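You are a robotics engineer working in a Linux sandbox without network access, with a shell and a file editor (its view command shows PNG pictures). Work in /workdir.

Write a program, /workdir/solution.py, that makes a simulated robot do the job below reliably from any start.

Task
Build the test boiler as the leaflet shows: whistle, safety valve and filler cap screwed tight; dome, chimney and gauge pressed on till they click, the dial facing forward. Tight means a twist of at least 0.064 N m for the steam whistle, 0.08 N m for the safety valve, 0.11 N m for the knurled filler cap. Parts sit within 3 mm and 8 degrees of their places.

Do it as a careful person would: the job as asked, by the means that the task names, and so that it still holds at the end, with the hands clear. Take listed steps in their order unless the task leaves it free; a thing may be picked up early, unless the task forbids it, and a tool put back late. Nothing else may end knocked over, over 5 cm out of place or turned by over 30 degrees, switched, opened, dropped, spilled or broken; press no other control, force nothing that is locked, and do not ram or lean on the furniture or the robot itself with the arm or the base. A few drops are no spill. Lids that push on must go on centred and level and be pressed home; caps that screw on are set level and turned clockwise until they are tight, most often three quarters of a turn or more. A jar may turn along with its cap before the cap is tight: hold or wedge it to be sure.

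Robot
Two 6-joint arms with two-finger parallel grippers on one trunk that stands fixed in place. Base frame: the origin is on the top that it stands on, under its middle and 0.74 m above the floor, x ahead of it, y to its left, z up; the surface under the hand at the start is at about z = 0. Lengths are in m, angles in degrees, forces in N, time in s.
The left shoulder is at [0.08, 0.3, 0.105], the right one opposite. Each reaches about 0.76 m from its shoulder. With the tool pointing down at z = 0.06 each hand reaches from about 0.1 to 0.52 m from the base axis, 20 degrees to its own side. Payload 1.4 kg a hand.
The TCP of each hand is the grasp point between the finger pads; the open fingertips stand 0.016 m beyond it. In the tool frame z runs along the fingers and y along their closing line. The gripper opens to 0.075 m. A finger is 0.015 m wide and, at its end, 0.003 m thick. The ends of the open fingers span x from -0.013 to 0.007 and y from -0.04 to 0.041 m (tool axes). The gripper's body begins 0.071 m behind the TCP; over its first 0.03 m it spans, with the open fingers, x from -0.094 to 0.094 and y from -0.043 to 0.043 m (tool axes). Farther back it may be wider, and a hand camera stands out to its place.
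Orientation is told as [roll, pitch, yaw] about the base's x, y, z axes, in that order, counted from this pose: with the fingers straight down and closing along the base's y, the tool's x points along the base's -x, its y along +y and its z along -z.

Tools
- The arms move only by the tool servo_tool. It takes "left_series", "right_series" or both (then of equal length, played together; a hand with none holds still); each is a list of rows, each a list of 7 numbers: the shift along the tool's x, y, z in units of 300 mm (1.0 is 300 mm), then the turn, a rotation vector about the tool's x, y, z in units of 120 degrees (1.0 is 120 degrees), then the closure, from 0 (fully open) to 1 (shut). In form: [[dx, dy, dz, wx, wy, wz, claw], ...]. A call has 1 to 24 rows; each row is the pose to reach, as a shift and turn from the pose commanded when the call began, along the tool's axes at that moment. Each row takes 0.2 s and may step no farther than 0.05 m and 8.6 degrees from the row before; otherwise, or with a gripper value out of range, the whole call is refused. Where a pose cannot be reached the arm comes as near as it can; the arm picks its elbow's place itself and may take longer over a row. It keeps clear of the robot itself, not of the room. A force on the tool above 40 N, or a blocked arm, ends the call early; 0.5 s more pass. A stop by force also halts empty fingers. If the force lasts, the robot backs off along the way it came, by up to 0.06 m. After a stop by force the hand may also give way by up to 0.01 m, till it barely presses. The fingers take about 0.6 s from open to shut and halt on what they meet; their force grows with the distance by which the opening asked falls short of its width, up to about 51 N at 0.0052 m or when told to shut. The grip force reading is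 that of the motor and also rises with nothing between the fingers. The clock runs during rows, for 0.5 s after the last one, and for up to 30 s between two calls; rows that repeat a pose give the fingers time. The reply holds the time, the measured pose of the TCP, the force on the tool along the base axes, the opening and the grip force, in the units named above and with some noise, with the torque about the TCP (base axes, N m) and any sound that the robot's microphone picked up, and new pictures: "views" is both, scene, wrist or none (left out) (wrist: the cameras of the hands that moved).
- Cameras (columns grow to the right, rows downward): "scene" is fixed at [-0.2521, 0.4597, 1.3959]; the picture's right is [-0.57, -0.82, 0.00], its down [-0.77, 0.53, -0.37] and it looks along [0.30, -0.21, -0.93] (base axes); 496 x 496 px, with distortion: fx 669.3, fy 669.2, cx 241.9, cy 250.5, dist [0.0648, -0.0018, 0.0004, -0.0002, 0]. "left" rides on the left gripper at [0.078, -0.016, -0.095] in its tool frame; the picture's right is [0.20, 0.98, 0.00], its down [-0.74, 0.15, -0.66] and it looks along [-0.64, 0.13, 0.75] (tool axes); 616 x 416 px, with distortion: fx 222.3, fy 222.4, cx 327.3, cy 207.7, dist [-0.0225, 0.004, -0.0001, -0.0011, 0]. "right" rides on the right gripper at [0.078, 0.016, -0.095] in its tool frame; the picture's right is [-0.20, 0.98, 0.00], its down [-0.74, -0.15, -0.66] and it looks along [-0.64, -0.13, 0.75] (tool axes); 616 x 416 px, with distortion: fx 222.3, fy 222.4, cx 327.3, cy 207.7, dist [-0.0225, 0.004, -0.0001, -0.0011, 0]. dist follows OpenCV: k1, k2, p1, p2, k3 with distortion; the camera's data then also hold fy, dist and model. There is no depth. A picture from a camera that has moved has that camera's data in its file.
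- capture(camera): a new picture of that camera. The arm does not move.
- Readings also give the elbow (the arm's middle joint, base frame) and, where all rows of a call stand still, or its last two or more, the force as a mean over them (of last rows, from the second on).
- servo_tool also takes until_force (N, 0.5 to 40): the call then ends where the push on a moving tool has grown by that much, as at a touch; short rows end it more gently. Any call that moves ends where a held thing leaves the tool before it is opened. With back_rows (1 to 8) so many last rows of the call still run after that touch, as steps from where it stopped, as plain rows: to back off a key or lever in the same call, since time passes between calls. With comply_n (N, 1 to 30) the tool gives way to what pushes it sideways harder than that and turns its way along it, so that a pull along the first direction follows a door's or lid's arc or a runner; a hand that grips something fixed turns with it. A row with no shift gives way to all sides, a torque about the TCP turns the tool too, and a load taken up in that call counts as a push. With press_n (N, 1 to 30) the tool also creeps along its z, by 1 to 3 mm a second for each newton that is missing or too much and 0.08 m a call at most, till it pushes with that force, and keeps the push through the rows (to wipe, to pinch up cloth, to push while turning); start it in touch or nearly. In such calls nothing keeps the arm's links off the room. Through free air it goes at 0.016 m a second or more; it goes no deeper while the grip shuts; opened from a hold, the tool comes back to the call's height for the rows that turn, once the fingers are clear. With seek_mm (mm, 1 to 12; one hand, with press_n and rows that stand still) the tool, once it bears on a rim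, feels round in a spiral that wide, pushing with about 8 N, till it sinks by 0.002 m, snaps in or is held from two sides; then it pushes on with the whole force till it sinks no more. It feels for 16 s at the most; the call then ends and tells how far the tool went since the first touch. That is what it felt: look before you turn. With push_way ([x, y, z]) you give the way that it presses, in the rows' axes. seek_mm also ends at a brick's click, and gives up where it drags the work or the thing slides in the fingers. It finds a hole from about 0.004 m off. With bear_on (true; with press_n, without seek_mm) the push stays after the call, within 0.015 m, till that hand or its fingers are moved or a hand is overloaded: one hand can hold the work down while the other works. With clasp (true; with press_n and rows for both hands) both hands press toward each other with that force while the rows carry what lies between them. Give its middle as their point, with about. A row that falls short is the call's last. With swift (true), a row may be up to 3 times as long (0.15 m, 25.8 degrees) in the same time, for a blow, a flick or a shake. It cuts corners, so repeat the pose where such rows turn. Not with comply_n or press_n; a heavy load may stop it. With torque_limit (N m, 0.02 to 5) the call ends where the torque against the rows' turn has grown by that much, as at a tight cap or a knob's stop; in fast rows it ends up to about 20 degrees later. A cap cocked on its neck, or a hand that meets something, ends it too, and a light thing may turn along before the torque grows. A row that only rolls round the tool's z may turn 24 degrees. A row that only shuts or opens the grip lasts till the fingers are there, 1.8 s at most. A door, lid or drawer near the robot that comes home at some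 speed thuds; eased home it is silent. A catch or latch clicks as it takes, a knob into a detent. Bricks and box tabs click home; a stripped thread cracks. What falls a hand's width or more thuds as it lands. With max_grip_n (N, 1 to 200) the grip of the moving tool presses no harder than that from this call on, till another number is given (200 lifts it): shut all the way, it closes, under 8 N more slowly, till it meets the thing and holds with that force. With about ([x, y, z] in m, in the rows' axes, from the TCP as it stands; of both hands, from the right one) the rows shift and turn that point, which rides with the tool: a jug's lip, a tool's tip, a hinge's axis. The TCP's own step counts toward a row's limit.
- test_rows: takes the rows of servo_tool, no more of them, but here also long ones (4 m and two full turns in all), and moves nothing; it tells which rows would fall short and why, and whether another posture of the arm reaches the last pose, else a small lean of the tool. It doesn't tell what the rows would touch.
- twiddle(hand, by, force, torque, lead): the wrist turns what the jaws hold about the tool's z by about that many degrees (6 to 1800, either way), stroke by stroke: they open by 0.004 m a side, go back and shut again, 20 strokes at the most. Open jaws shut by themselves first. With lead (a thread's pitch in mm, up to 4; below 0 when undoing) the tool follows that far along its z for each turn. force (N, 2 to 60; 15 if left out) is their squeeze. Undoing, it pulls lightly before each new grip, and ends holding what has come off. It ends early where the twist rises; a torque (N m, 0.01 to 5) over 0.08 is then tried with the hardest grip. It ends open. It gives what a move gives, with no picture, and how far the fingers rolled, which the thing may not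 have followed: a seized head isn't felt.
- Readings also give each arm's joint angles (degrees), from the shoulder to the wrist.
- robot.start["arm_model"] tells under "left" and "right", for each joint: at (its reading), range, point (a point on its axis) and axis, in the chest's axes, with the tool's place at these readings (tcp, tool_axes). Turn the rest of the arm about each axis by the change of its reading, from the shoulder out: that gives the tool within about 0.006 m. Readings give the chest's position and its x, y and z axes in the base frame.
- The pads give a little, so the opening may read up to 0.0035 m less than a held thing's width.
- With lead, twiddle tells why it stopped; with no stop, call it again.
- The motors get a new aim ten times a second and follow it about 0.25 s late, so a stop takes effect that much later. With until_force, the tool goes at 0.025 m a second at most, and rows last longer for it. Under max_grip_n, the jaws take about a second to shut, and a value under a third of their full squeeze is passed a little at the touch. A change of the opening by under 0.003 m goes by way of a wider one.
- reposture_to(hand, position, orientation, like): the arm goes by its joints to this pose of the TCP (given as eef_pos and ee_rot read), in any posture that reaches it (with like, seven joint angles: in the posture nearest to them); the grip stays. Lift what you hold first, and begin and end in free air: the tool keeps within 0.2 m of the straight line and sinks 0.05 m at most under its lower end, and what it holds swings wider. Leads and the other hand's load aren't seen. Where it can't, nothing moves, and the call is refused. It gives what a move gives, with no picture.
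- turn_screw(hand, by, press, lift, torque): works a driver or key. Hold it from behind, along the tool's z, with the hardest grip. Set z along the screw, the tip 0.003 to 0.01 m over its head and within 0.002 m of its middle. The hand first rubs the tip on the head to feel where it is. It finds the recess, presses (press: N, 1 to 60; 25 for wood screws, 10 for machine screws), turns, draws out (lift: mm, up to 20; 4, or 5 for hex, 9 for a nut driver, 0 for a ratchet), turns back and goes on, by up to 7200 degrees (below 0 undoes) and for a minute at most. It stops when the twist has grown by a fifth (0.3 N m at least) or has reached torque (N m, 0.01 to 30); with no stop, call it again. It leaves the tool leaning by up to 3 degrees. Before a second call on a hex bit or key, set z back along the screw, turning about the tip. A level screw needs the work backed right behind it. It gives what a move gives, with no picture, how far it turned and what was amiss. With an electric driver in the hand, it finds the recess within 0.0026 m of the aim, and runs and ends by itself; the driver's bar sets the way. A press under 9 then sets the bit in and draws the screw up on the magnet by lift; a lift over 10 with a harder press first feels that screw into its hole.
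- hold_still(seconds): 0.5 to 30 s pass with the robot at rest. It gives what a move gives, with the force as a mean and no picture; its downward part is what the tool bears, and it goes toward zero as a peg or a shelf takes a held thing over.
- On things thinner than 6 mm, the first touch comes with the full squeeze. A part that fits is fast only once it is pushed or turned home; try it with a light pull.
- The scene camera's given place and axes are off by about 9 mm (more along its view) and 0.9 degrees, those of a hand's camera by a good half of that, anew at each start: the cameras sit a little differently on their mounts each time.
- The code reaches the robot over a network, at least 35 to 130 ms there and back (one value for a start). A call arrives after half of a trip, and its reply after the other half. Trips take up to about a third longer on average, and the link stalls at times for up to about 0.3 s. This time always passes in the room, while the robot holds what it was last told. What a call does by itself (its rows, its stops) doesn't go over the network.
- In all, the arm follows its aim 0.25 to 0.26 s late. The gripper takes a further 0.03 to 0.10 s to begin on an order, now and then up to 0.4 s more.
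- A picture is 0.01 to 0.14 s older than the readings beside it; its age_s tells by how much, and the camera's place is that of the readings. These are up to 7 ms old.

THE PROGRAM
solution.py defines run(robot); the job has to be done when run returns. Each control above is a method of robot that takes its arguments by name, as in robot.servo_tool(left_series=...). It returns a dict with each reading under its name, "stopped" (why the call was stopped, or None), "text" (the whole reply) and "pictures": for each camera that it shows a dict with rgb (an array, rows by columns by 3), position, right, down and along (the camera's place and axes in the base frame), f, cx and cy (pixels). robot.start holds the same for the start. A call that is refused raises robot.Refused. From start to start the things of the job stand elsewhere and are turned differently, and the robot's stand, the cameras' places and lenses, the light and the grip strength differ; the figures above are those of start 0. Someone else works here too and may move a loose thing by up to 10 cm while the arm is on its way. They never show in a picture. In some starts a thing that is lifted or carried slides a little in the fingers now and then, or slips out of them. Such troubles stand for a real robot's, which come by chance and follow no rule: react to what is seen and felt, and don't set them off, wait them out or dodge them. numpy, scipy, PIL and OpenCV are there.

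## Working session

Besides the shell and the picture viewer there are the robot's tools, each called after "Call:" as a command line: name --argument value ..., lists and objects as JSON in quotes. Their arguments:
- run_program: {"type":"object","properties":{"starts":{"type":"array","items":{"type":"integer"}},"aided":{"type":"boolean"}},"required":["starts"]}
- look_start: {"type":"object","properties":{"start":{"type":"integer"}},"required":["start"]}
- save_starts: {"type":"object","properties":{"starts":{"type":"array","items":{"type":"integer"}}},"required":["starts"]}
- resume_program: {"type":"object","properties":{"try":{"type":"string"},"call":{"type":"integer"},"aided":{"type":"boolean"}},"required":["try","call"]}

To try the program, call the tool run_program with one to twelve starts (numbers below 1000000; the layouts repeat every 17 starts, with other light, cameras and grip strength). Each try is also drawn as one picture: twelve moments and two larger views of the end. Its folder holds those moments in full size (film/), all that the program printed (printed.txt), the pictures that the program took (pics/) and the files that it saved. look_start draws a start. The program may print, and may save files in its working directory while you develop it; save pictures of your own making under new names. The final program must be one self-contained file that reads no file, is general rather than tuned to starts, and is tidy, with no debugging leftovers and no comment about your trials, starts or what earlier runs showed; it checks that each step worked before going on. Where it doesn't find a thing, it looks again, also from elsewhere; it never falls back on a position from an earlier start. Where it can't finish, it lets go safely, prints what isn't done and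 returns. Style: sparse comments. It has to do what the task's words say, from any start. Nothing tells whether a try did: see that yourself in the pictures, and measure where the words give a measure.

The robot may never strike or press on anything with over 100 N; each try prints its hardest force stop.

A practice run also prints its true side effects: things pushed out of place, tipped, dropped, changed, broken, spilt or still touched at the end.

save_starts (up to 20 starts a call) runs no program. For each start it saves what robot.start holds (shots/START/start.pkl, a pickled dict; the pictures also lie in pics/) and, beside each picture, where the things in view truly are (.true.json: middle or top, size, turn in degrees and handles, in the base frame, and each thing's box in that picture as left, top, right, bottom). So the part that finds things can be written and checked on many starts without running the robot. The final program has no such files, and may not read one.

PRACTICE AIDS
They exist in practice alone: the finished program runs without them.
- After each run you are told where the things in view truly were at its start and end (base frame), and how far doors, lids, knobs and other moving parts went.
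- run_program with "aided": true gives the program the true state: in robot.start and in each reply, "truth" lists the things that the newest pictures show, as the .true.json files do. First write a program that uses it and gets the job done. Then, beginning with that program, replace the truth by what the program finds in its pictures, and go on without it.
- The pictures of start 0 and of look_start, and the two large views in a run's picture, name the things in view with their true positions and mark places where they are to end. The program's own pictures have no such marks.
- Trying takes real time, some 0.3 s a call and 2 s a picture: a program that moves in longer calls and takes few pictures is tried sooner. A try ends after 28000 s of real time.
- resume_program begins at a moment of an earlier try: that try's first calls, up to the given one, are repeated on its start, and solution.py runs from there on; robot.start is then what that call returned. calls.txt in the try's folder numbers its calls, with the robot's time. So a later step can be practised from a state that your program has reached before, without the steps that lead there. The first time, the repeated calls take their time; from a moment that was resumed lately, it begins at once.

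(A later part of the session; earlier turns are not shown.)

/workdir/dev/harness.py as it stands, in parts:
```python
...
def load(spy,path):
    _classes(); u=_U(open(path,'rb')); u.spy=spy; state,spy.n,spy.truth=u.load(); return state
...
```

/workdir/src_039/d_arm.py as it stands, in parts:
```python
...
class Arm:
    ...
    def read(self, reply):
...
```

Call:
run_program --starts '[184,185,186,187,188,189,190,191,192,193,194]'

```text
start 184: the program ran to its end; ended at 1320 s after 618 calls; force stops 0; side effects: none; picture: runs/039_start184/film.png
truly, at the start (base frame, m): ceramic burner middle [0.133, 0.445, 0.012], turned -90.0 degrees; copper boiler barrel middle [0.207, 0.495, 0.042], turned -90.0 degrees; steam whistle middle [0.136, -0.063, 0.024], turned -91.0 degrees; safety valve middle [0.135, -0.129, 0.02], turned -91.0 degrees; knurled filler cap middle [0.135, -0.195, 0.014], turned -91.0 degrees; brass steam dome middle [0.212, -0.063, 0.018], turned -91.0 degrees; black chimney middle [0.211, -0.129, 0.04], turned -91.0 degrees; pressure gauge middle [0.21, -0.195, 0.027], turned -91.0 degrees; boiler leaflet middle [0.441, 0.172, 0.133], turned -82.0 degrees; boiler firebox middle [0.185, 0.195, 0.03], turned -90.0 degrees; shallow cream tray middle [0.175, 0.495, 0.007], turned -90.0 degrees; shallow white tray middle [0.173, -0.129, 0.007], turned -91.0 degrees; yellow duster middle [0.562, 0.524, 0.019], its own corners [[0.654, 0.587, 0.015], [0.647, 0.48, 0.003], [0.454, 0.465, 0.005], [0.603, 0.625, 0.015]], 30% lying open; blue sock middle [0.4, 0.669, 0.003], its own corners (two of the hem, then the upper outer ends) [[0.219, 0.713, 0.006], [0.394, 0.585, 0.002], [0.594, 0.684, 0.003], [0.557, 0.75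, 0.006]], the middle of its top edge [0.372, 0.681, 0.002], 100% lying open
truly, at the end (base frame, m): copper boiler barrel middle [0.185, 0.205, 0.074], turned -90.0 degrees; steam whistle middle [0.185, 0.249, 0.123], turned -2.0 degrees; brass steam dome middle [0.185, 0.205, 0.117], turned -146.0 degrees; black chimney middle [0.185, 0.291, 0.139], turned 2.0 degrees; pressure gauge middle [0.155, 0.077, 0.075], turned -90.0 degrees; boiler leaflet middle [0.441, 0.172, 0.133], turned -82.0 degrees; boiler firebox middle [0.185, 0.195, 0.03], turned -90.0 degrees; shallow white tray middle [0.173, -0.129, 0.007], turned -91.0 degrees; shallow cream tray middle [0.175, 0.495, 0.007], turned -90.0 degrees
moved: cap
the boiler is built

start 185: the program ran to its end; ended at 1318 s after 593 calls; force stops 0; side effects: none; picture: runs/039_start185/film.png
truly, at the start (base frame, m): ceramic burner middle [0.133, 0.045, 0.012], turned -90.0 degrees; copper boiler barrel middle [0.207, 0.095, 0.042], turned -90.0 degrees; steam whistle middle [0.153, -0.448, 0.024], turned -102.0 degrees; safety valve middle [0.14, -0.513, 0.02], turned -102.0 degrees; knurled filler cap middle [0.126, -0.578, 0.014], turned -102.0 degrees; brass steam dome middle [0.228, -0.464, 0.018], turned -102.0 degrees; black chimney middle [0.214, -0.528, 0.04], turned -102.0 degrees; pressure gauge middle [0.201, -0.593, 0.027], turned -102.0 degrees; blue sock middle [0.4, 0.269, 0.003], its own corners (two of the hem, then the upper outer ends) [[0.219, 0.313, 0.006], [0.394, 0.185, 0.002], [0.594, 0.284, 0.003], [0.557, 0.35, 0.006]], the middle of its top edge [0.372, 0.281, 0.002], 100% lying open; blue sock middle [0.4, 0.386, 0.003], its own corners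 (two of the hem, then the upper outer ends) [[0.219, 0.43, 0.006], [0.394, 0.302, 0.002], [0.594, 0.401, 0.003], [0.557, 0.467, 0.006]], the middle of its top edge [0.372, 0.398, 0.002], 100% lying open; shallow white tray middle [0.177, -0.521, 0.007], turned -102.0 degrees; yellow duster middle [0.562, 0.124, 0.019], its own corners [[0.654, 0.187, 0.015], [0.647, 0.08, 0.003], [0.454, 0.065, 0.005], [0.603, 0.225, 0.015]], 30% lying open; shallow cream tray middle [0.175, 0.095, 0.007], turned -90.0 degrees; boiler firebox middle [0.185, -0.205, 0.03], turned -90.0 degrees
truly, at the end (base frame, m): ceramic burner middle [0.186, -0.196, 0.02], turned -90.0 degrees; copper boiler barrel middle [0.185, -0.195, 0.074], turned -90.0 degrees; steam whistle middle [0.185, -0.151, 0.123], turned 27.0 degrees; safety valve middle [0.185, -0.239, 0.119], turned -20.0 degrees; knurled filler cap middle [0.185, -0.281, 0.113], turned -21.0 degrees; brass steam dome middle [0.185, -0.195, 0.117], turned -107.0 degrees; black chimney middle [0.186, -0.109, 0.139], turned 19.0 degrees; pressure gauge middle [0.155, -0.323, 0.075], turned -90.0 degrees; boiler leaflet middle [0.43, -0.214, 0.133], turned -96.0 degrees; boiler firebox middle [0.185, -0.205, 0.03], turned -90.0 degrees; blue sock middle [0.4, 0.269, 0.003], its own corners (two of the hem, then the upper outer ends) [[0.219, 0.313, 0.006], [0.394, 0.185, 0.002], [0.594, 0.284, 0.003], [0.557, 0.35, 0.006]], the middle of its top edge [0.372, 0.281, 0.002], 100% lying open; blue sock middle [0.4, 0.386, 0.003], its own corners (two of the hem, then the upper outer ends) [[0.219, 0.43, 0.006], [0.394, 0.302, 0.002], [0.594, 0.401, 0.003], [0.557, 0.467, 0.006]], the middle of its top edge [0.372, 0.398, 0.002],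 100% lying open; shallow cream tray middle [0.175, 0.095, 0.007], turned -90.0 degrees; shallow white tray middle [0.177, -0.521, 0.007], turned -102.0 degrees
the boiler is built

start 186: the program ran to its end; ended at 1221 s after 556 calls; force stops 0; side effects: none; picture: runs/039_start186/film.png
truly, at the start (base frame, m): ceramic burner middle [0.133, 0.445, 0.012], turned -90.0 degrees; copper boiler barrel middle [0.207, 0.495, 0.042], turned -90.0 degrees; steam whistle middle [0.152, -0.01, 0.024], turned -101.0 degrees; safety valve middle [0.14, -0.075, 0.02], turned -101.0 degrees; knurled filler cap middle [0.127, -0.139, 0.014], turned -101.0 degrees; brass steam dome middle [0.227, -0.025, 0.018], turned -101.0 degrees; black chimney middle [0.214, -0.089, 0.04], turned -101.0 degrees; pressure gauge middle [0.202, -0.154, 0.027], turned -101.0 degrees; boiler leaflet middle [0.429, 0.171, 0.133], turned -98.0 degrees; boiler firebox middle [0.185, 0.195, 0.03], turned -90.0 degrees; shallow cream tray middle [0.175, 0.495, 0.007], turned -90.0 degrees; shallow white tray middle [0.177, -0.082, 0.007], turned -101.0 degrees; yellow duster middle [0.562, 0.524, 0.019], its own corners [[0.654, 0.587, 0.015], [0.647, 0.48, 0.003], [0.454, 0.465, 0.005], [0.603, 0.625, 0.015]], 30% lying open; blue sock middle [0.4, 0.669, 0.003], its own corners (two of the hem, then the upper outer ends) [[0.219, 0.713, 0.006], [0.394, 0.585, 0.002], [0.594, 0.684, 0.003], [0.557, 0.75, 0.006]], the middle of its top edge [0.372, 0.681, 0.002], 100% lying open
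truly, at the end (base frame, m): copper boiler barrel middle [0.185, 0.205, 0.074], turned -90.0 degrees; steam whistle middle [0.185, 0.249, 0.123], turned -32.0 degrees; safety valve middle [0.185, 0.161, 0.119], turned -76.0 degrees; knurled filler cap middle [0.184, 0.119, 0.113], turned -147.0 degrees; brass steam dome middle [0.185, 0.205, 0.117], turned -136.0 degrees; black chimney middle [0.186, 0.291, 0.139], turned -16.0 degrees; pressure gauge middle [0.155, 0.077, 0.075], turned -90.0 degrees; boiler leaflet middle [0.429, 0.171, 0.133], turned -98.0 degrees; boiler firebox middle [0.185, 0.195, 0.03], turned -90.0 degrees; shallow cream tray middle [0.175, 0.495, 0.007], turned -90.0 degrees; shallow white tray middle [0.177, -0.082, 0.007], turned -101.0 degrees
the boiler is built

start 187: the program ran to its end; ended at 1215 s after 563 calls; force stops 0; side effects: none; picture: runs/039_start187/film.png
truly, at the start (base frame, m): ceramic burner middle [0.133, 0.445, 0.012], turned -90.0 degrees; copper boiler barrel middle [0.207, 0.495, 0.042], turned -90.0 degrees; steam whistle middle [0.141, -0.021, 0.024], turned -95.0 degrees; safety valve middle [0.136, -0.087, 0.02], turned -95.0 degrees; knurled filler cap middle [0.131, -0.153, 0.014], turned -95.0 degrees; brass steam dome middle [0.217, -0.027, 0.018], turned -95.0 degrees; black chimney middle [0.211, -0.093, 0.04], turned -95.0 degrees; pressure gauge middle [0.206, -0.159, 0.027], turned -95.0 degrees; boiler leaflet middle [0.427, 0.205, 0.133], turned -90.0 degrees; boiler firebox middle [0.185, 0.195, 0.03], turned -90.0 degrees; shallow cream tray middle [0.175, 0.495, 0.007], turned -90.0 degrees; shallow white tray middle [0.174, -0.09, 0.007], turned -95.0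 degrees; yellow duster middle [0.562, 0.524, 0.019], its own corners [[0.654, 0.587, 0.015], [0.647, 0.48, 0.003], [0.454, 0.465, 0.005], [0.603, 0.625, 0.015]], 30% lying open; blue sock middle [0.4, 0.669, 0.003], its own corners (two of the hem, then the upper outer ends) [[0.219, 0.713, 0.006], [0.394, 0.585, 0.002], [0.594, 0.684, 0.003], [0.557, 0.75, 0.006]], the middle of its top edge [0.372, 0.681, 0.002], 100% lying open
truly, at the end (base frame, m): copper boiler barrel middle [0.185, 0.205, 0.074], turned -90.0 degrees; steam whistle middle [0.185, 0.249, 0.123], turned -25.0 degrees; safety valve middle [0.185, 0.161, 0.119], turned -75.0 degrees; knurled filler cap middle [0.185, 0.119, 0.113], turned -174.0 degrees; brass steam dome middle [0.185, 0.205, 0.117], turned -40.0 degrees; pressure gauge middle [0.155, 0.077, 0.075], turned -90.0 degrees; boiler leaflet middle [0.427, 0.205, 0.133], turned -90.0 degrees; boiler firebox middle [0.185, 0.195, 0.03], turned -90.0 degrees; shallow cream tray middle [0.175, 0.495, 0.007], turned -90.0 degrees; shallow white tray middle [0.174, -0.09, 0.007], turned -95.0 degrees
the dome is not where it was
the boiler is built

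start 188: the program ran to its end; ended at 1376 s after 638 calls; force stops 0; side effects: none; picture: runs/039_start188/film.png
truly, at the start (base frame, m): ceramic burner middle [0.133, 0.445, 0.012], turned -90.0 degrees; copper boiler barrel middle [0.207, 0.495, 0.042], turned -90.0 degrees; steam whistle middle [0.137, -0.039, 0.024], turned -90.0 degrees; safety valve middle [0.137, -0.105, 0.02], turned -90.0 degrees; knurled filler cap middle [0.137, -0.171, 0.014], turned -90.0 degrees; brass steam dome middle [0.213, -0.039, 0.018], turned -90.0 degrees; black chimney middle [0.213, -0.105, 0.04], turned -90.0 degrees; pressure gauge middle [0.213, -0.171, 0.027], turned -90.0 degrees; boiler leaflet middle [0.452, 0.172, 0.133], turned -80.0 degrees; boiler firebox middle [0.185, 0.195, 0.03], turned -90.0 degrees; shallow cream tray middle [0.175, 0.495, 0.007], turned -90.0 degrees; shallow white tray middle [0.175, -0.105, 0.007], turned -90.0 degrees; yellow duster middle [0.562, 0.524, 0.019], its own corners [[0.654, 0.587, 0.015], [0.647, 0.48, 0.003], [0.454, 0.465, 0.005], [0.603, 0.625, 0.015]], 30% lying open; blue sock middle [0.4, 0.669, 0.003], its own corners (two of the hem, then the upper outer ends) [[0.219, 0.713, 0.006], [0.394, 0.585, 0.002], [0.594, 0.684, 0.003], [0.557, 0.75, 0.006]], the middle of its top edge [0.372, 0.681, 0.002], 100% lying open
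truly, at the end (base frame, m): copper boiler barrel middle [0.185, 0.206, 0.074], turned -90.0 degrees; steam whistle middle [0.185, 0.25, 0.123], turned -73.0 degrees; safety valve middle [0.185, 0.162, 0.119], turned -60.0 degrees; knurled filler cap middle [0.185, 0.12, 0.113], turned -111.0 degrees; brass steam dome middle [0.185, 0.206, 0.117], turned -160.0 degrees; black chimney middle [0.185, 0.292, 0.139], turned 10.0 degrees; pressure gauge middle [0.155, 0.077, 0.075], turned -89.0 degrees; boiler leaflet middle [0.452, 0.172, 0.133], turned -80.0 degrees; boiler firebox middle [0.185, 0.195, 0.03], turned -90.0 degrees; shallow white tray middle [0.175, -0.105, 0.007], turned -90.0 degrees; shallow cream tray middle [0.175, 0.495, 0.007], turned -90.0 degrees
the boiler is built

start 189: the program ran to its end; ended at 1395 s after 686 calls; force stops 0; side effects: none; picture: runs/039_start189/film.png
truly, at the start (base frame, m): ceramic burner middle [0.133, 0.445, 0.012], turned -90.0 degrees; copper boiler barrel middle [0.207, 0.495, 0.042], turned -90.0 degrees; steam whistle middle [0.147, -0.046, 0.024], turned -100.0 degrees; safety valve middle [0.136, -0.111, 0.02], turned -100.0 degrees; knurled filler cap middle [0.125, -0.176, 0.014], turned -100.0 degrees; brass steam dome middle [0.222, -0.06, 0.018], turned -100.0 degrees; black chimney middle [0.211, -0.125, 0.04], turned -100.0 degrees; pressure gauge middle [0.199, -0.19, 0.027], turned -100.0 degrees; boiler leaflet middle [0.438, 0.175, 0.133], turned -98.0 degrees; boiler firebox middle [0.185, 0.195, 0.03], turned -90.0 degrees; shallow cream tray middle [0.175, 0.495, 0.007], turned -90.0 degrees; shallow white tray middle [0.173, -0.118, 0.007], turned -100.0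 degrees; yellow duster middle [0.562, 0.524, 0.019], its own corners [[0.654, 0.587, 0.015], [0.647, 0.48, 0.003], [0.454, 0.465, 0.005], [0.603, 0.625, 0.015]], 30% lying open; blue sock middle [0.4, 0.669, 0.003], its own corners (two of the hem, then the upper outer ends) [[0.219, 0.713, 0.006], [0.394, 0.585, 0.002], [0.594, 0.684, 0.003], [0.557, 0.75, 0.006]], the middle of its top edge [0.372, 0.681, 0.002], 100% lying open
truly, at the end (base frame, m): ceramic burner middle [0.185, 0.206, 0.02], turned 90.0 degrees; copper boiler barrel middle [0.185, 0.205, 0.074], turned -90.0 degrees; steam whistle middle [0.185, 0.249, 0.123], turned -23.0 degrees; safety valve middle [0.185, 0.161, 0.119], turned -67.0 degrees; knurled filler cap middle [0.185, 0.119, 0.113], turned -32.0 degrees; brass steam dome middle [0.185, 0.205, 0.117], turned -157.0 degrees; black chimney middle [0.186, 0.291, 0.139], turned -17.0 degrees; pressure gauge middle [0.155, 0.077, 0.075], turned -90.0 degrees; boiler leaflet middle [0.438, 0.175, 0.133], turned -98.0 degrees; boiler firebox middle [0.185, 0.195, 0.03], turned -90.0 degrees; shallow white tray middle [0.173, -0.118, 0.007], turned -100.0 degrees; shallow cream tray middle [0.175, 0.495, 0.007], turned -90.0 degrees
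the boiler is built

start 190: the program ran to its end; ended at 1273 s after 570 calls; force stops 0; side effects: none; picture: runs/039_start190/film.png
truly, at the start (base frame, m): copper boiler barrel middle [0.207, 0.495, 0.042], turned -90.0 degrees; steam whistle middle [0.137, -0.039, 0.024], turned -90.0 degrees; safety valve middle [0.137, -0.105, 0.02], turned -90.0 degrees; knurled filler cap middle [0.137, -0.171, 0.014], turned -90.0 degrees; brass steam dome middle [0.213, -0.039, 0.018], turned -90.0 degrees; black chimney middle [0.213, -0.105, 0.04], turned -90.0 degrees; pressure gauge middle [0.213, -0.171, 0.027], turned -90.0 degrees; boiler leaflet middle [0.405, 0.199, 0.133], turned -88.0 degrees; boiler firebox middle [0.185, 0.195, 0.03], turned -90.0 degrees; shallow cream tray middle [0.175, 0.495, 0.007], turned -90.0 degrees; shallow white tray middle [0.175, -0.105, 0.007], turned -90.0 degrees; yellow duster middle [0.562, 0.524, 0.019], its own corners [[0.654, 0.587, 0.015], [0.647, 0.48, 0.003], [0.454, 0.465, 0.005], [0.603, 0.625, 0.015]], 30% lying open; blue sock middle [0.4, 0.669, 0.003], its own corners (two of the hem, then the upper outer ends) [[0.219, 0.713, 0.006], [0.394, 0.585, 0.002], [0.594, 0.684, 0.003], [0.557, 0.75, 0.006]], the middle of its top edge [0.372, 0.681, 0.002], 100% lying open
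truly, at the end (base frame, m): ceramic burner middle [0.185, 0.205, 0.02], turned -90.0 degrees; copper boiler barrel middle [0.185, 0.205, 0.074], turned -90.0 degrees; steam whistle middle [0.185, 0.249, 0.123], turned 97.0 degrees; safety valve middle [0.185, 0.161, 0.119], turned -65.0 degrees; knurled filler cap middle [0.185, 0.119, 0.113], turned -138.0 degrees; brass steam dome middle [0.185, 0.205, 0.117], turned -145.0 degrees; black chimney middle [0.186, 0.291, 0.139], turned 83.0 degrees; pressure gauge middle [0.155, 0.077, 0.075], turned -90.0 degrees; boiler leaflet middle [0.405, 0.199, 0.133], turned -88.0 degrees; boiler firebox middle [0.185, 0.195, 0.03], turned -90.0 degrees; shallow white tray middle [0.175, -0.105, 0.007], turned -90.0 degrees; shallow cream tray middle [0.175, 0.495, 0.007], turned -90.0 degrees
the boiler is built

start 191: the program ran to its end; ended at 1312 s after 606 calls; force stops 0; side effects: none; picture: runs/039_start191/film.png
truly, at the start (base frame, m): ceramic burner middle [0.133, 0.445, 0.012], turned -90.0 degrees; copper boiler barrel middle [0.207, 0.495, 0.042], turned -90.0 degrees; steam whistle middle [0.137, -0.039, 0.024], turned -90.0 degrees; safety valve middle [0.137, -0.105, 0.02], turned -90.0 degrees; knurled filler cap middle [0.137, -0.171, 0.014], turned -90.0 degrees; brass steam dome middle [0.213, -0.039, 0.018], turned -90.0 degrees; black chimney middle [0.213, -0.105, 0.04], turned -90.0 degrees; pressure gauge middle [0.213, -0.171, 0.027], turned -90.0 degrees; boiler leaflet middle [0.414, 0.161, 0.133], turned -99.0 degrees; boiler firebox middle [0.185, 0.195, 0.03], turned -90.0 degrees; shallow cream tray middle [0.175, 0.495, 0.007], turned -90.0 degrees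; shallow white tray middle [0.175, -0.105, 0.007], turned -90.0 degrees; yellow duster middle [0.562, 0.524, 0.019], its own corners [[0.654, 0.587, 0.015], [0.647, 0.48, 0.003], [0.454, 0.465, 0.005], [0.603, 0.625, 0.015]], 30% lying open; blue sock middle [0.4, 0.669, 0.003], its own corners (two of the hem, then the upper outer ends) [[0.219, 0.713, 0.006], [0.394, 0.585, 0.002], [0.594, 0.684, 0.003], [0.557, 0.75, 0.006]], the middle of its top edge [0.372, 0.681, 0.002], 100% lying open
truly, at the end (base frame, m): ceramic burner middle [0.186, 0.206, 0.02], turned 90.0 degrees; copper boiler barrel middle [0.185, 0.205, 0.074], turned -90.0 degrees; steam whistle middle [0.185, 0.249, 0.123], turned -40.0 degrees; safety valve middle [0.185, 0.161, 0.119], turned -58.0 degrees; knurled filler cap middle [0.185, 0.119, 0.113], turned -148.0 degrees; brass steam dome middle [0.185, 0.205, 0.117], turned -151.0 degrees; black chimney middle [0.186, 0.291, 0.139], turned 78.0 degrees; pressure gauge middle [0.155, 0.077, 0.075], turned -90.0 degrees; boiler leaflet middle [0.414, 0.161, 0.133], turned -99.0 degrees; boiler firebox middle [0.185, 0.195, 0.03], turned -90.0 degrees; shallow cream tray middle [0.175, 0.495, 0.007], turned -90.0 degrees; shallow white tray middle [0.175, -0.105, 0.007], turned -90.0 degrees
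the boiler is built

start 192: the program ran to its end; ended at 1366 s after 634 calls; force stops 0; side effects: none; picture: runs/039_start192/film.png
truly, at the start (base frame, m): ceramic burner middle [0.135, 0.043, 0.012], turned -92.0 degrees; copper boiler barrel middle [0.211, 0.09, 0.042], turned -92.0 degrees; steam whistle middle [0.167, -0.429, 0.024], turned -112.0 degrees; safety valve middle [0.142, -0.49, 0.02], turned -112.0 degrees; knurled filler cap middle [0.118, -0.551, 0.014], turned -112.0 degrees; brass steam dome middle [0.238, -0.457, 0.018], turned -112.0 degrees; black chimney middle [0.213, -0.518, 0.04], turned -112.0 degrees; pressure gauge middle [0.188, -0.58, 0.027], turned -112.0 degrees; blue sock middle [0.4, 0.269, 0.003], its own corners (two of the hem, then the upper outer ends) [[0.219, 0.313, 0.006], [0.394, 0.185, 0.002], [0.594, 0.284, 0.003], [0.557, 0.35, 0.006]], the middle of its top edge [0.372, 0.281, 0.002], 100% lying open; blue sock middle [0.4, 0.386, 0.003], its own corners (two of the hem, then the upper outer ends) [[0.219, 0.43, 0.006], [0.394, 0.302, 0.002], [0.594, 0.401, 0.003], [0.557, 0.467, 0.006]], the middle of its top edge [0.372, 0.398, 0.002], 100% lying open; shallow white tray middle [0.178, -0.504, 0.007], turned -112.0 degrees; yellow duster middle [0.562, 0.124, 0.019], its own corners [[0.654, 0.187, 0.015], [0.647, 0.08, 0.003], [0.454, 0.065, 0.005], [0.603, 0.225, 0.015]], 30% lying open; shallow cream tray middle [0.179, 0.092, 0.007], turned -92.0 degrees; boiler firebox middle [0.185, -0.205, 0.03], turned -90.0 degrees
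truly, at the end (base frame, m): ceramic burner middle [0.185, -0.195, 0.02], turned 90.0 degrees; copper boiler barrel middle [0.185, -0.195, 0.074], turned -90.0 degrees; steam whistle middle [0.185, -0.151, 0.123], turned 15.0 degrees; safety valve middle [0.185, -0.239, 0.119], turned -36.0 degrees; knurled filler cap middle [0.185, -0.281, 0.113], turned 19.0 degrees; brass steam dome middle [0.185, -0.195, 0.117], turned -111.0 degrees; black chimney middle [0.186, -0.109, 0.139], turned -5.0 degrees; pressure gauge middle [0.155, -0.323, 0.075], turned -90.0 degrees; boiler leaflet middle [0.442, -0.242, 0.133], turned -92.0 degrees; boiler firebox middle [0.185, -0.205, 0.03], turned -90.0 degrees; blue sock middle [0.4, 0.269, 0.003], its own corners (two of the hem, then the upper outer ends) [[0.219, 0.313, 0.006], [0.394, 0.185, 0.002], [0.594, 0.284, 0.003], [0.557, 0.35, 0.006]], the middle of its top edge [0.372, 0.281, 0.002], 100% lying open; blue sock middle [0.4, 0.386, 0.003], its own corners (two of the hem, then the upper outer ends) [[0.219, 0.43, 0.006], [0.394, 0.302, 0.002], [0.594, 0.401, 0.003], [0.557, 0.467, 0.006]], the middle of its top edge [0.372, 0.398, 0.002], 100% lying open; shallow white tray middle [0.178, -0.504, 0.007], turned -112.0 degrees; shallow cream tray middle [0.179, 0.092, 0.007], turned -92.0 degrees
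moved: burner
the cap has slipped out of the fingers
the boiler is built

start 193: the program ran to its end; ended at 1297 s after 591 calls; force stops 0; side effects: none; picture: runs/039_start193/film.png
truly, at the start (base frame, m): ceramic burner middle [0.133, 0.445, 0.012], turned -90.0 degrees; copper boiler barrel middle [0.207, 0.495, 0.042], turned -90.0 degrees; steam whistle middle [0.137, -0.039, 0.024], turned -90.0 degrees; safety valve middle [0.137, -0.105, 0.02], turned -90.0 degrees; knurled filler cap middle [0.137, -0.171, 0.014], turned -90.0 degrees; brass steam dome middle [0.213, -0.039, 0.018], turned -90.0 degrees; black chimney middle [0.213, -0.105, 0.04], turned -90.0 degrees; pressure gauge middle [0.213, -0.171, 0.027], turned -90.0 degrees; boiler leaflet middle [0.452, 0.176, 0.133], turned -93.0 degrees; boiler firebox middle [0.185, 0.195, 0.03], turned -90.0 degrees; shallow cream tray middle [0.175, 0.495, 0.007], turned -90.0 degrees; shallow white tray middle [0.175, -0.105, 0.007], turned -90.0 degrees; yellow duster middle [0.562, 0.524, 0.019], its own corners [[0.654, 0.587, 0.015], [0.647, 0.48, 0.003], [0.454, 0.465, 0.005], [0.603, 0.625, 0.015]], 30% lying open; blue sock middle [0.4, 0.669, 0.003], its own corners (two of the hem, then the upper outer ends) [[0.219, 0.713, 0.006], [0.394, 0.585, 0.002], [0.594, 0.684, 0.003], [0.557, 0.75, 0.006]], the middle of its top edge [0.372, 0.681, 0.002], 100% lying open
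truly, at the end (base frame, m): copper boiler barrel middle [0.185, 0.205, 0.074], turned -90.0 degrees; steam whistle middle [0.185, 0.249, 0.123], turned 84.0 degrees; safety valve middle [0.185, 0.161, 0.119], turned -56.0 degrees; knurled filler cap middle [0.185, 0.119, 0.113], turned -127.0 degrees; brass steam dome middle [0.185, 0.205, 0.117], turned -145.0 degrees; black chimney middle [0.186, 0.291, 0.139], turned 89.0 degrees; boiler leaflet middle [0.452, 0.176, 0.133], turned -93.0 degrees; boiler firebox middle [0.185, 0.195, 0.03], turned -90.0 degrees; shallow cream tray middle [0.175, 0.495, 0.007], turned -90.0 degrees; shallow white tray middle [0.175, -0.105, 0.007], turned -90.0 degrees
the barrel has slipped out of the fingers
the boiler is built

start 194: the program ran to its end; ended at 1235 s after 582 calls; force stops 0; side effects: none; picture: runs/039_start194/film.png
truly, at the start (base frame, m): ceramic burner middle [0.12, 0.044, 0.012], turned -94.0 degrees; copper boiler barrel middle [0.197, 0.089, 0.042], turned -94.0 degrees; steam whistle middle [0.137, -0.439, 0.024], turned -90.0 degrees; safety valve middle [0.137, -0.505, 0.02], turned -90.0 degrees; knurled filler cap middle [0.137, -0.571, 0.014], turned -90.0 degrees; brass steam dome middle [0.213, -0.439, 0.018], turned -90.0 degrees; black chimney middle [0.213, -0.505, 0.04], turned -90.0 degrees; pressure gauge middle [0.213, -0.571, 0.027], turned -90.0 degrees; blue sock middle [0.4, 0.269, 0.003], its own corners (two of the hem, then the upper outer ends) [[0.219, 0.313, 0.006], [0.394, 0.185, 0.002], [0.594, 0.284, 0.003], [0.557, 0.35, 0.006]], the middle of its top edge [0.372, 0.281, 0.002], 100% lying open; blue sock middle [0.4, 0.386, 0.003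], its own corners (two of the hem, then the upper outer ends) [[0.219, 0.43, 0.006], [0.394, 0.302, 0.002], [0.594, 0.401, 0.003], [0.557, 0.467, 0.006]], the middle of its top edge [0.372, 0.398, 0.002], 100% lying open; shallow white tray middle [0.175, -0.505, 0.007], turned -90.0 degrees; yellow duster middle [0.562, 0.124, 0.019], its own corners [[0.654, 0.187, 0.015], [0.647, 0.08, 0.003], [0.454, 0.065, 0.005], [0.603, 0.225, 0.015]], 30% lying open; shallow cream tray middle [0.166, 0.091, 0.007], turned -94.0 degrees; boiler firebox middle [0.185, -0.205, 0.03], turned -90.0 degrees
truly, at the end (base frame, m): ceramic burner middle [0.185, -0.196, 0.02], turned -90.0 degrees; copper boiler barrel middle [0.185, -0.195, 0.074], turned -90.0 degrees; steam whistle middle [0.185, -0.151, 0.123], turned -27.0 degrees; safety valve middle [0.185, -0.239, 0.119], turned -13.0 degrees; knurled filler cap middle [0.185, -0.281, 0.113], turned -11.0 degrees; brass steam dome middle [0.185, -0.195, 0.117], turned -53.0 degrees; black chimney middle [0.186, -0.109, 0.139], turned 28.0 degrees; pressure gauge middle [0.155, -0.323, 0.075], turned -90.0 degrees; boiler leaflet middle [0.413, -0.232, 0.133], turned -88.0 degrees; boiler firebox middle [0.185, -0.205, 0.03], turned -90.0 degrees; blue sock middle [0.4, 0.269, 0.003], its own corners (two of the hem, then the upper outer ends) [[0.219, 0.313, 0.006], [0.394, 0.185, 0.002], [0.594, 0.284, 0.003], [0.557, 0.35, 0.006]], the middle of its top edge [0.372, 0.281, 0.002], 100% lying open; blue sock middle [0.4, 0.386, 0.003], its own corners (two of the hem, then the upper outer ends) [[0.219, 0.43, 0.006], [0.394, 0.302, 0.002], [0.594, 0.401, 0.003], [0.557, 0.467, 0.006]], the middle of its top edge [0.372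, 0.398, 0.002], 100% lying open; shallow white tray middle [0.175, -0.505, 0.007], turned -90.0 degrees; shallow cream tray middle [0.166, 0.091, 0.007], turned -94.0 degrees
the boiler is built
```

```bash
cd /workdir; cmp solution.py final_039.py && echo same; ls runs/039_start184/film; ls runs/039_start184/pics | tail -8; python3 -c "
from PIL import Image
import glob
for f in ['runs/039_start184/film.png']+sorted(glob.glob('runs/039_start184/film/*'))[-3:]: print(f, Image.open(f).size if f.endswith(('png','jpg')) else '')"
```

```text
same
00_0s.png
01_59s.png
02_102s.png
03_151s.png
04_223s.png
05_315s.png
06_438s.png
07_607s.png
08_838s.png
09_982s.png
10_1155s.png
11_1320s.png
652_right.json
652_right.png
660_right.json
660_right.png
662_right.json
662_right.png
669_right.json
669_right.png
runs/039_start184/film.png (1280, 1000)
runs/039_start184/film/09_982s.png (640, 400)
runs/039_start184/film/10_1155s.png (640, 400)
runs/039_start184/film/11_1320s.png (640, 400)
```

View /workdir/runs/039_start184/film.png

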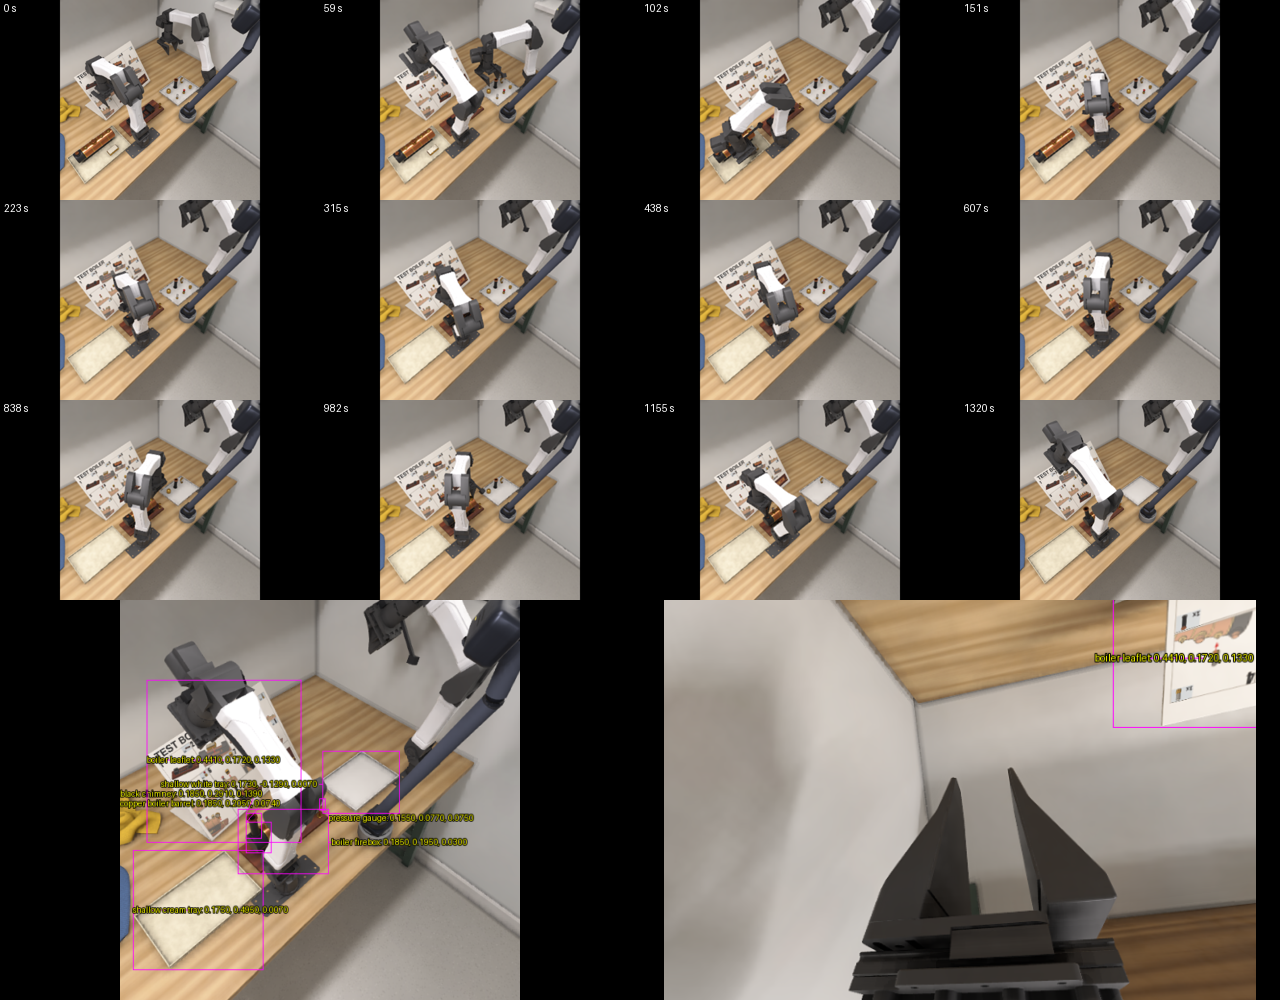

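```bash
cd /workdir; export OMP_NUM_THREADS=1; cat > dev/ends.py <<'EOF'
import sys,glob,json,os,cv2,numpy as np
def pics(run): return sorted(glob.glob(f'runs/{run}/pics/*.png'),key=lambda f:int(os.path.basename(f).split('_')[0]))
def proj(f,p):
    c=json.load(open(f[:-4]+'.json')); c=c.get('camera',c) if isinstance(c.get('camera'),dict) else c
    d=np.array(p)-c['position']; z=d@c['along']; F=c.get('f',c.get('fx'))
    return np.array([c['cx']+F*(d@c['right'])/z,c['cy']+F*(d@c['down'])/z]),z
def tile(f,p,half=.07,size=300,label=''):
    (u,v),z=proj(f,p); im=cv2.imread(f); r=222*half/z
    M=np.array([[size/2/r,0,size/2-u*size/2/r],[0,size/2/r,size/2-v*size/2/r]])
    t=(255*(cv2.warpAffine(im,M,(size,size),flags=cv2.INTER_CUBIC)/255.)**.75).astype(np.uint8)
    cv2.putText(t,label+' '+os.path.basename(f)[:-4],(3,14),0,.45,(0,255,0),1); return t
def sees(f,p):
    (u,v),z=proj(f,p); return z>.03 and z<.3 and 30<u<586 and 25<v<290
EOF
python3 - <<'EOF'
import sys; sys.path.insert(0,'dev')
from ends import *
print(open(pics('039_start184')[-1][:-4]+'.json').read()[:400])
rows=[]
for run,name,p in (('184','valve+cap',(.185,.14,.115)),('187','chimney',(.185,.291,.13)),('193','gauge',(.155,.077,.07))):
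    fs=[f for f in pics('039_start'+run) if 'scene' not in f and sees(f,p)]
    pick=[fs[-8],fs[-5],fs[-3],fs[-1]]
    rows.append(np.hstack([tile(f,p,.06,320,run+' '+name) for f in pick]))
cv2.imwrite('v/ends.png',np.vstack(rows))
EOF
```

```text
{"position": [0.1324, -0.0205, 0.2068], "right": [-0.9749, 0.2017, 0.0943], "down": [0.174, 0.426, 0.8878], "along": [0.1388, 0.882, -0.4505], "f": 222.3, "cx": 327.3, "cy": 207.7, "fy": 222.4, "dist": [-0.0225, 0.004, -0.0001, -0.0011, 0], "model": "radial", "age_s": 0.033}
```

View /workdir/v/ends.png

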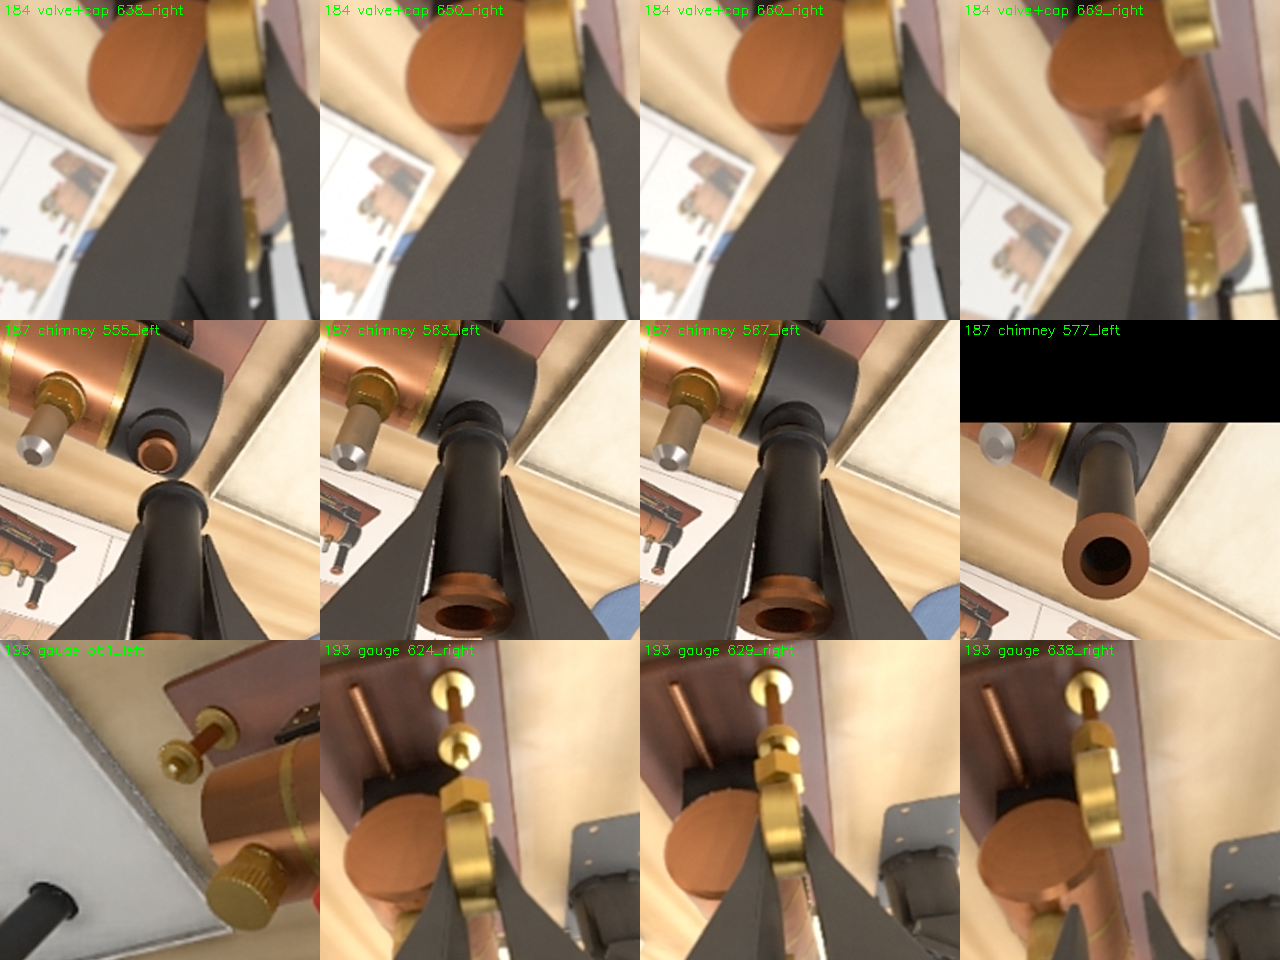

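```bash
cd /workdir; export OMP_NUM_THREADS=1; python3 - <<'EOF'
import sys; sys.path.insert(0,'dev')
from ends import *
def num(f): return int(os.path.basename(f).split('_')[0])
p=(.185,.14,.115)
fs=[f for f in pics('039_start184') if 'left' in f and sees(f,p) and num(f)>500]
print([num(f) for f in fs])
pick=[fs[i] for i in np.linspace(0,len(fs)-1,5).round().astype(int)]
rows=[np.hstack([tile(f,p,.06,256,'184') for f in pick])]
p=(.185,.205,.02); t=[]
for run in ('184','186','187','188','193'):
    fs=[f for f in pics('039_start'+run) if 'scene' not in f and sees(f,p) and 40<num(f)<125]
    print(run,[num(f) for f in fs])
    # first picture of the next pick-up marks the end of the burner step
    a=[num(f) for f in pics('039_start'+run)]
    k=next(i for i in range(1,len(fs)) if any(num(fs[i-1])<n<num(fs[i]) for n in a) and i>3)
    t.append(tile(fs[k-1],p,.06,256,run+' burner'))
rows.append(np.hstack(t))
fs=[f for f in pics('039_start193') if 'right' in f][-16:]
print([num(f) for f in fs])
p=(.155,.077,.08)
rows.append(np.hstack([tile(f,p,.03,256,'193') for f in (fs[-6],fs[-4],fs[-3],fs[-2],fs[-1])]))
cv2.imwrite('v/ends.png',np.vstack(rows))
EOF
```

```text
[528, 548, 550, 552, 555, 558, 566, 567]
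184 [79, 81, 84, 88, 90, 93, 97, 105, 108]Traceback (most recent call last):
  File "<stdin>", line 15, in <module>
StopIteration
```

View /workdir/v/ends.png

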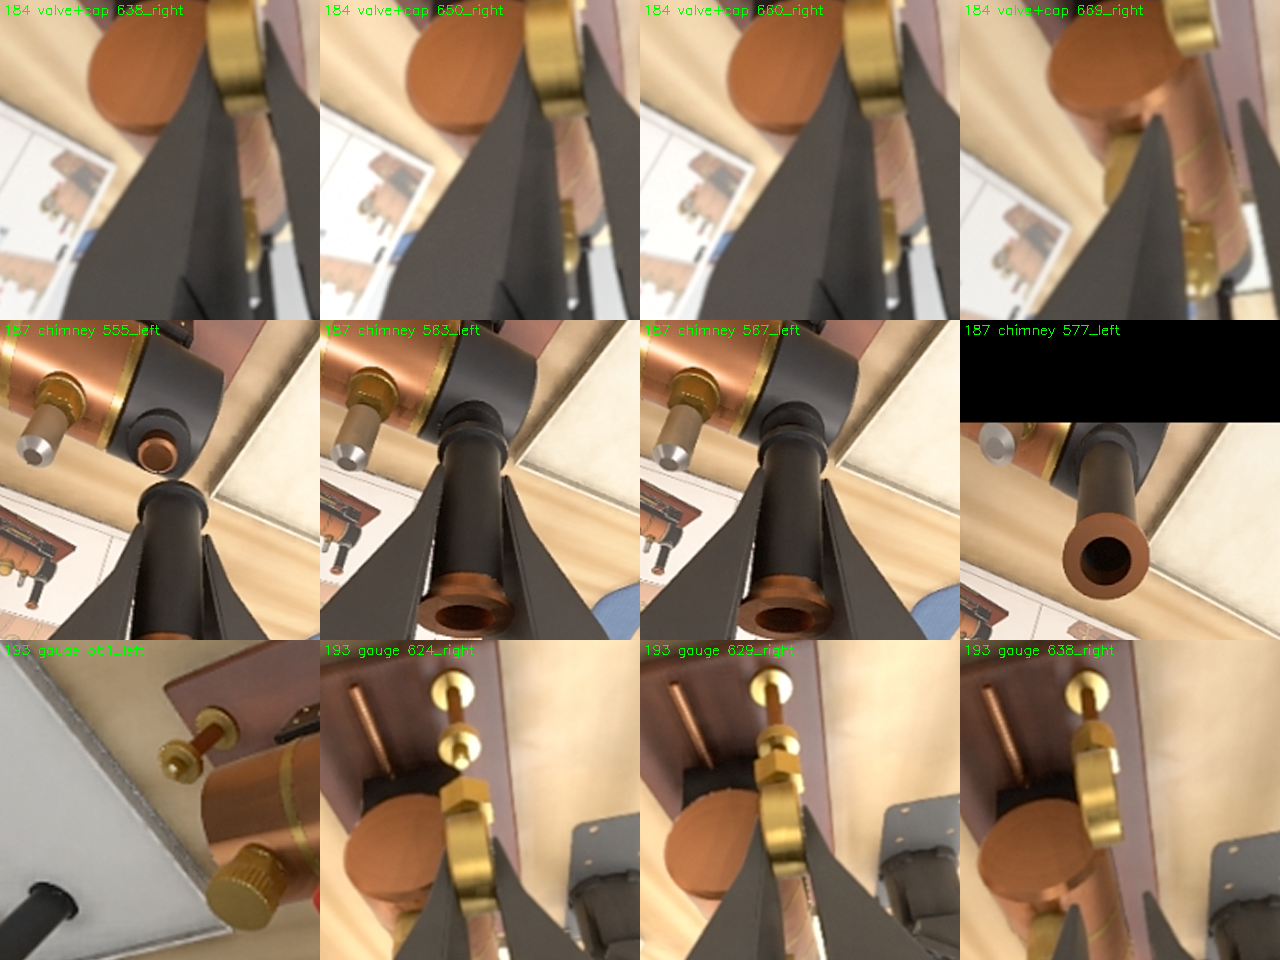

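```bash
cd /workdir; export OMP_NUM_THREADS=1; python3 - <<'EOF'
import sys; sys.path.insert(0,'dev')
from ends import *
def num(f): return int(os.path.basename(f).split('_')[0])
p=(.185,.14,.115)
fs=[f for f in pics('039_start184') if 'left' in f and sees(f,p) and num(f)>500]
pick=[fs[i] for i in np.linspace(0,len(fs)-1,5).round().astype(int)]
rows=[np.hstack([tile(f,p,.06,256,'184') for f in pick])]
p=(.185,.205,.02); t=[]
for run in ('184','186','187','188','193'):
    a=[f for f in pics('039_start'+run) if 'scene' not in f and num(f)>55]
    i=next(i for i in range(len(a)) if all(sees(f,p) for f in a[i:i+4]))
    while sees(a[i+1],p): i+=1
    t.append(tile(a[i],p,.06,256,run+' burner'))
rows.append(np.hstack(t))
fs=[f for f in pics('039_start193') if 'right' in f][-16:]
print([num(f) for f in fs])
p=(.155,.077,.08)
rows.append(np.hstack([tile(f,p,.035,256,'193') for f in (fs[-6],fs[-4],fs[-3],fs[-2],fs[-1])]))
cv2.imwrite('v/ends2.png',np.vstack(rows))
EOF
```

```text
[22, 26, 29, 34, 608, 610, 612, 614, 616, 618, 622, 624, 626, 629, 631, 638]
```

View /workdir/v/ends2.png

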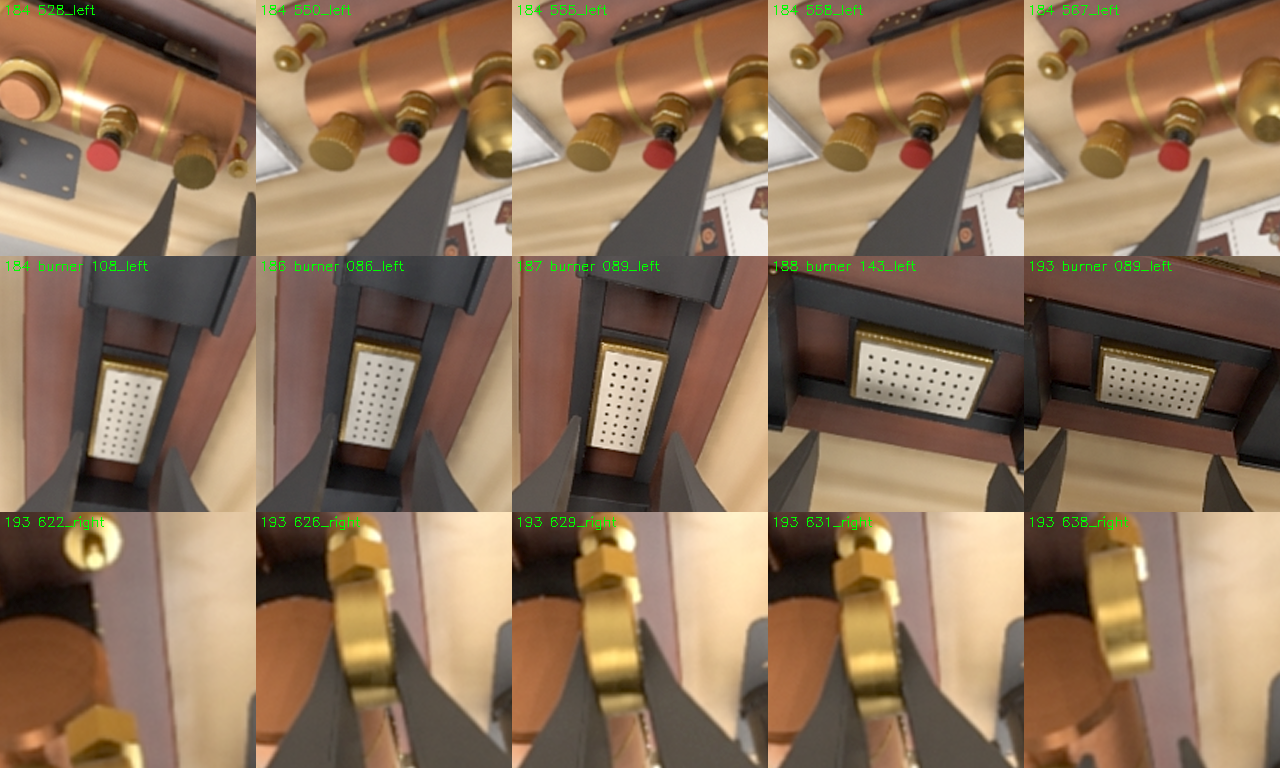

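```bash
cd /workdir; cmp solution.py final_039.py && echo same; df -h /workdir | tail -1
```

```text
same
/dev/vda        252G   25G   57G  30% /
```

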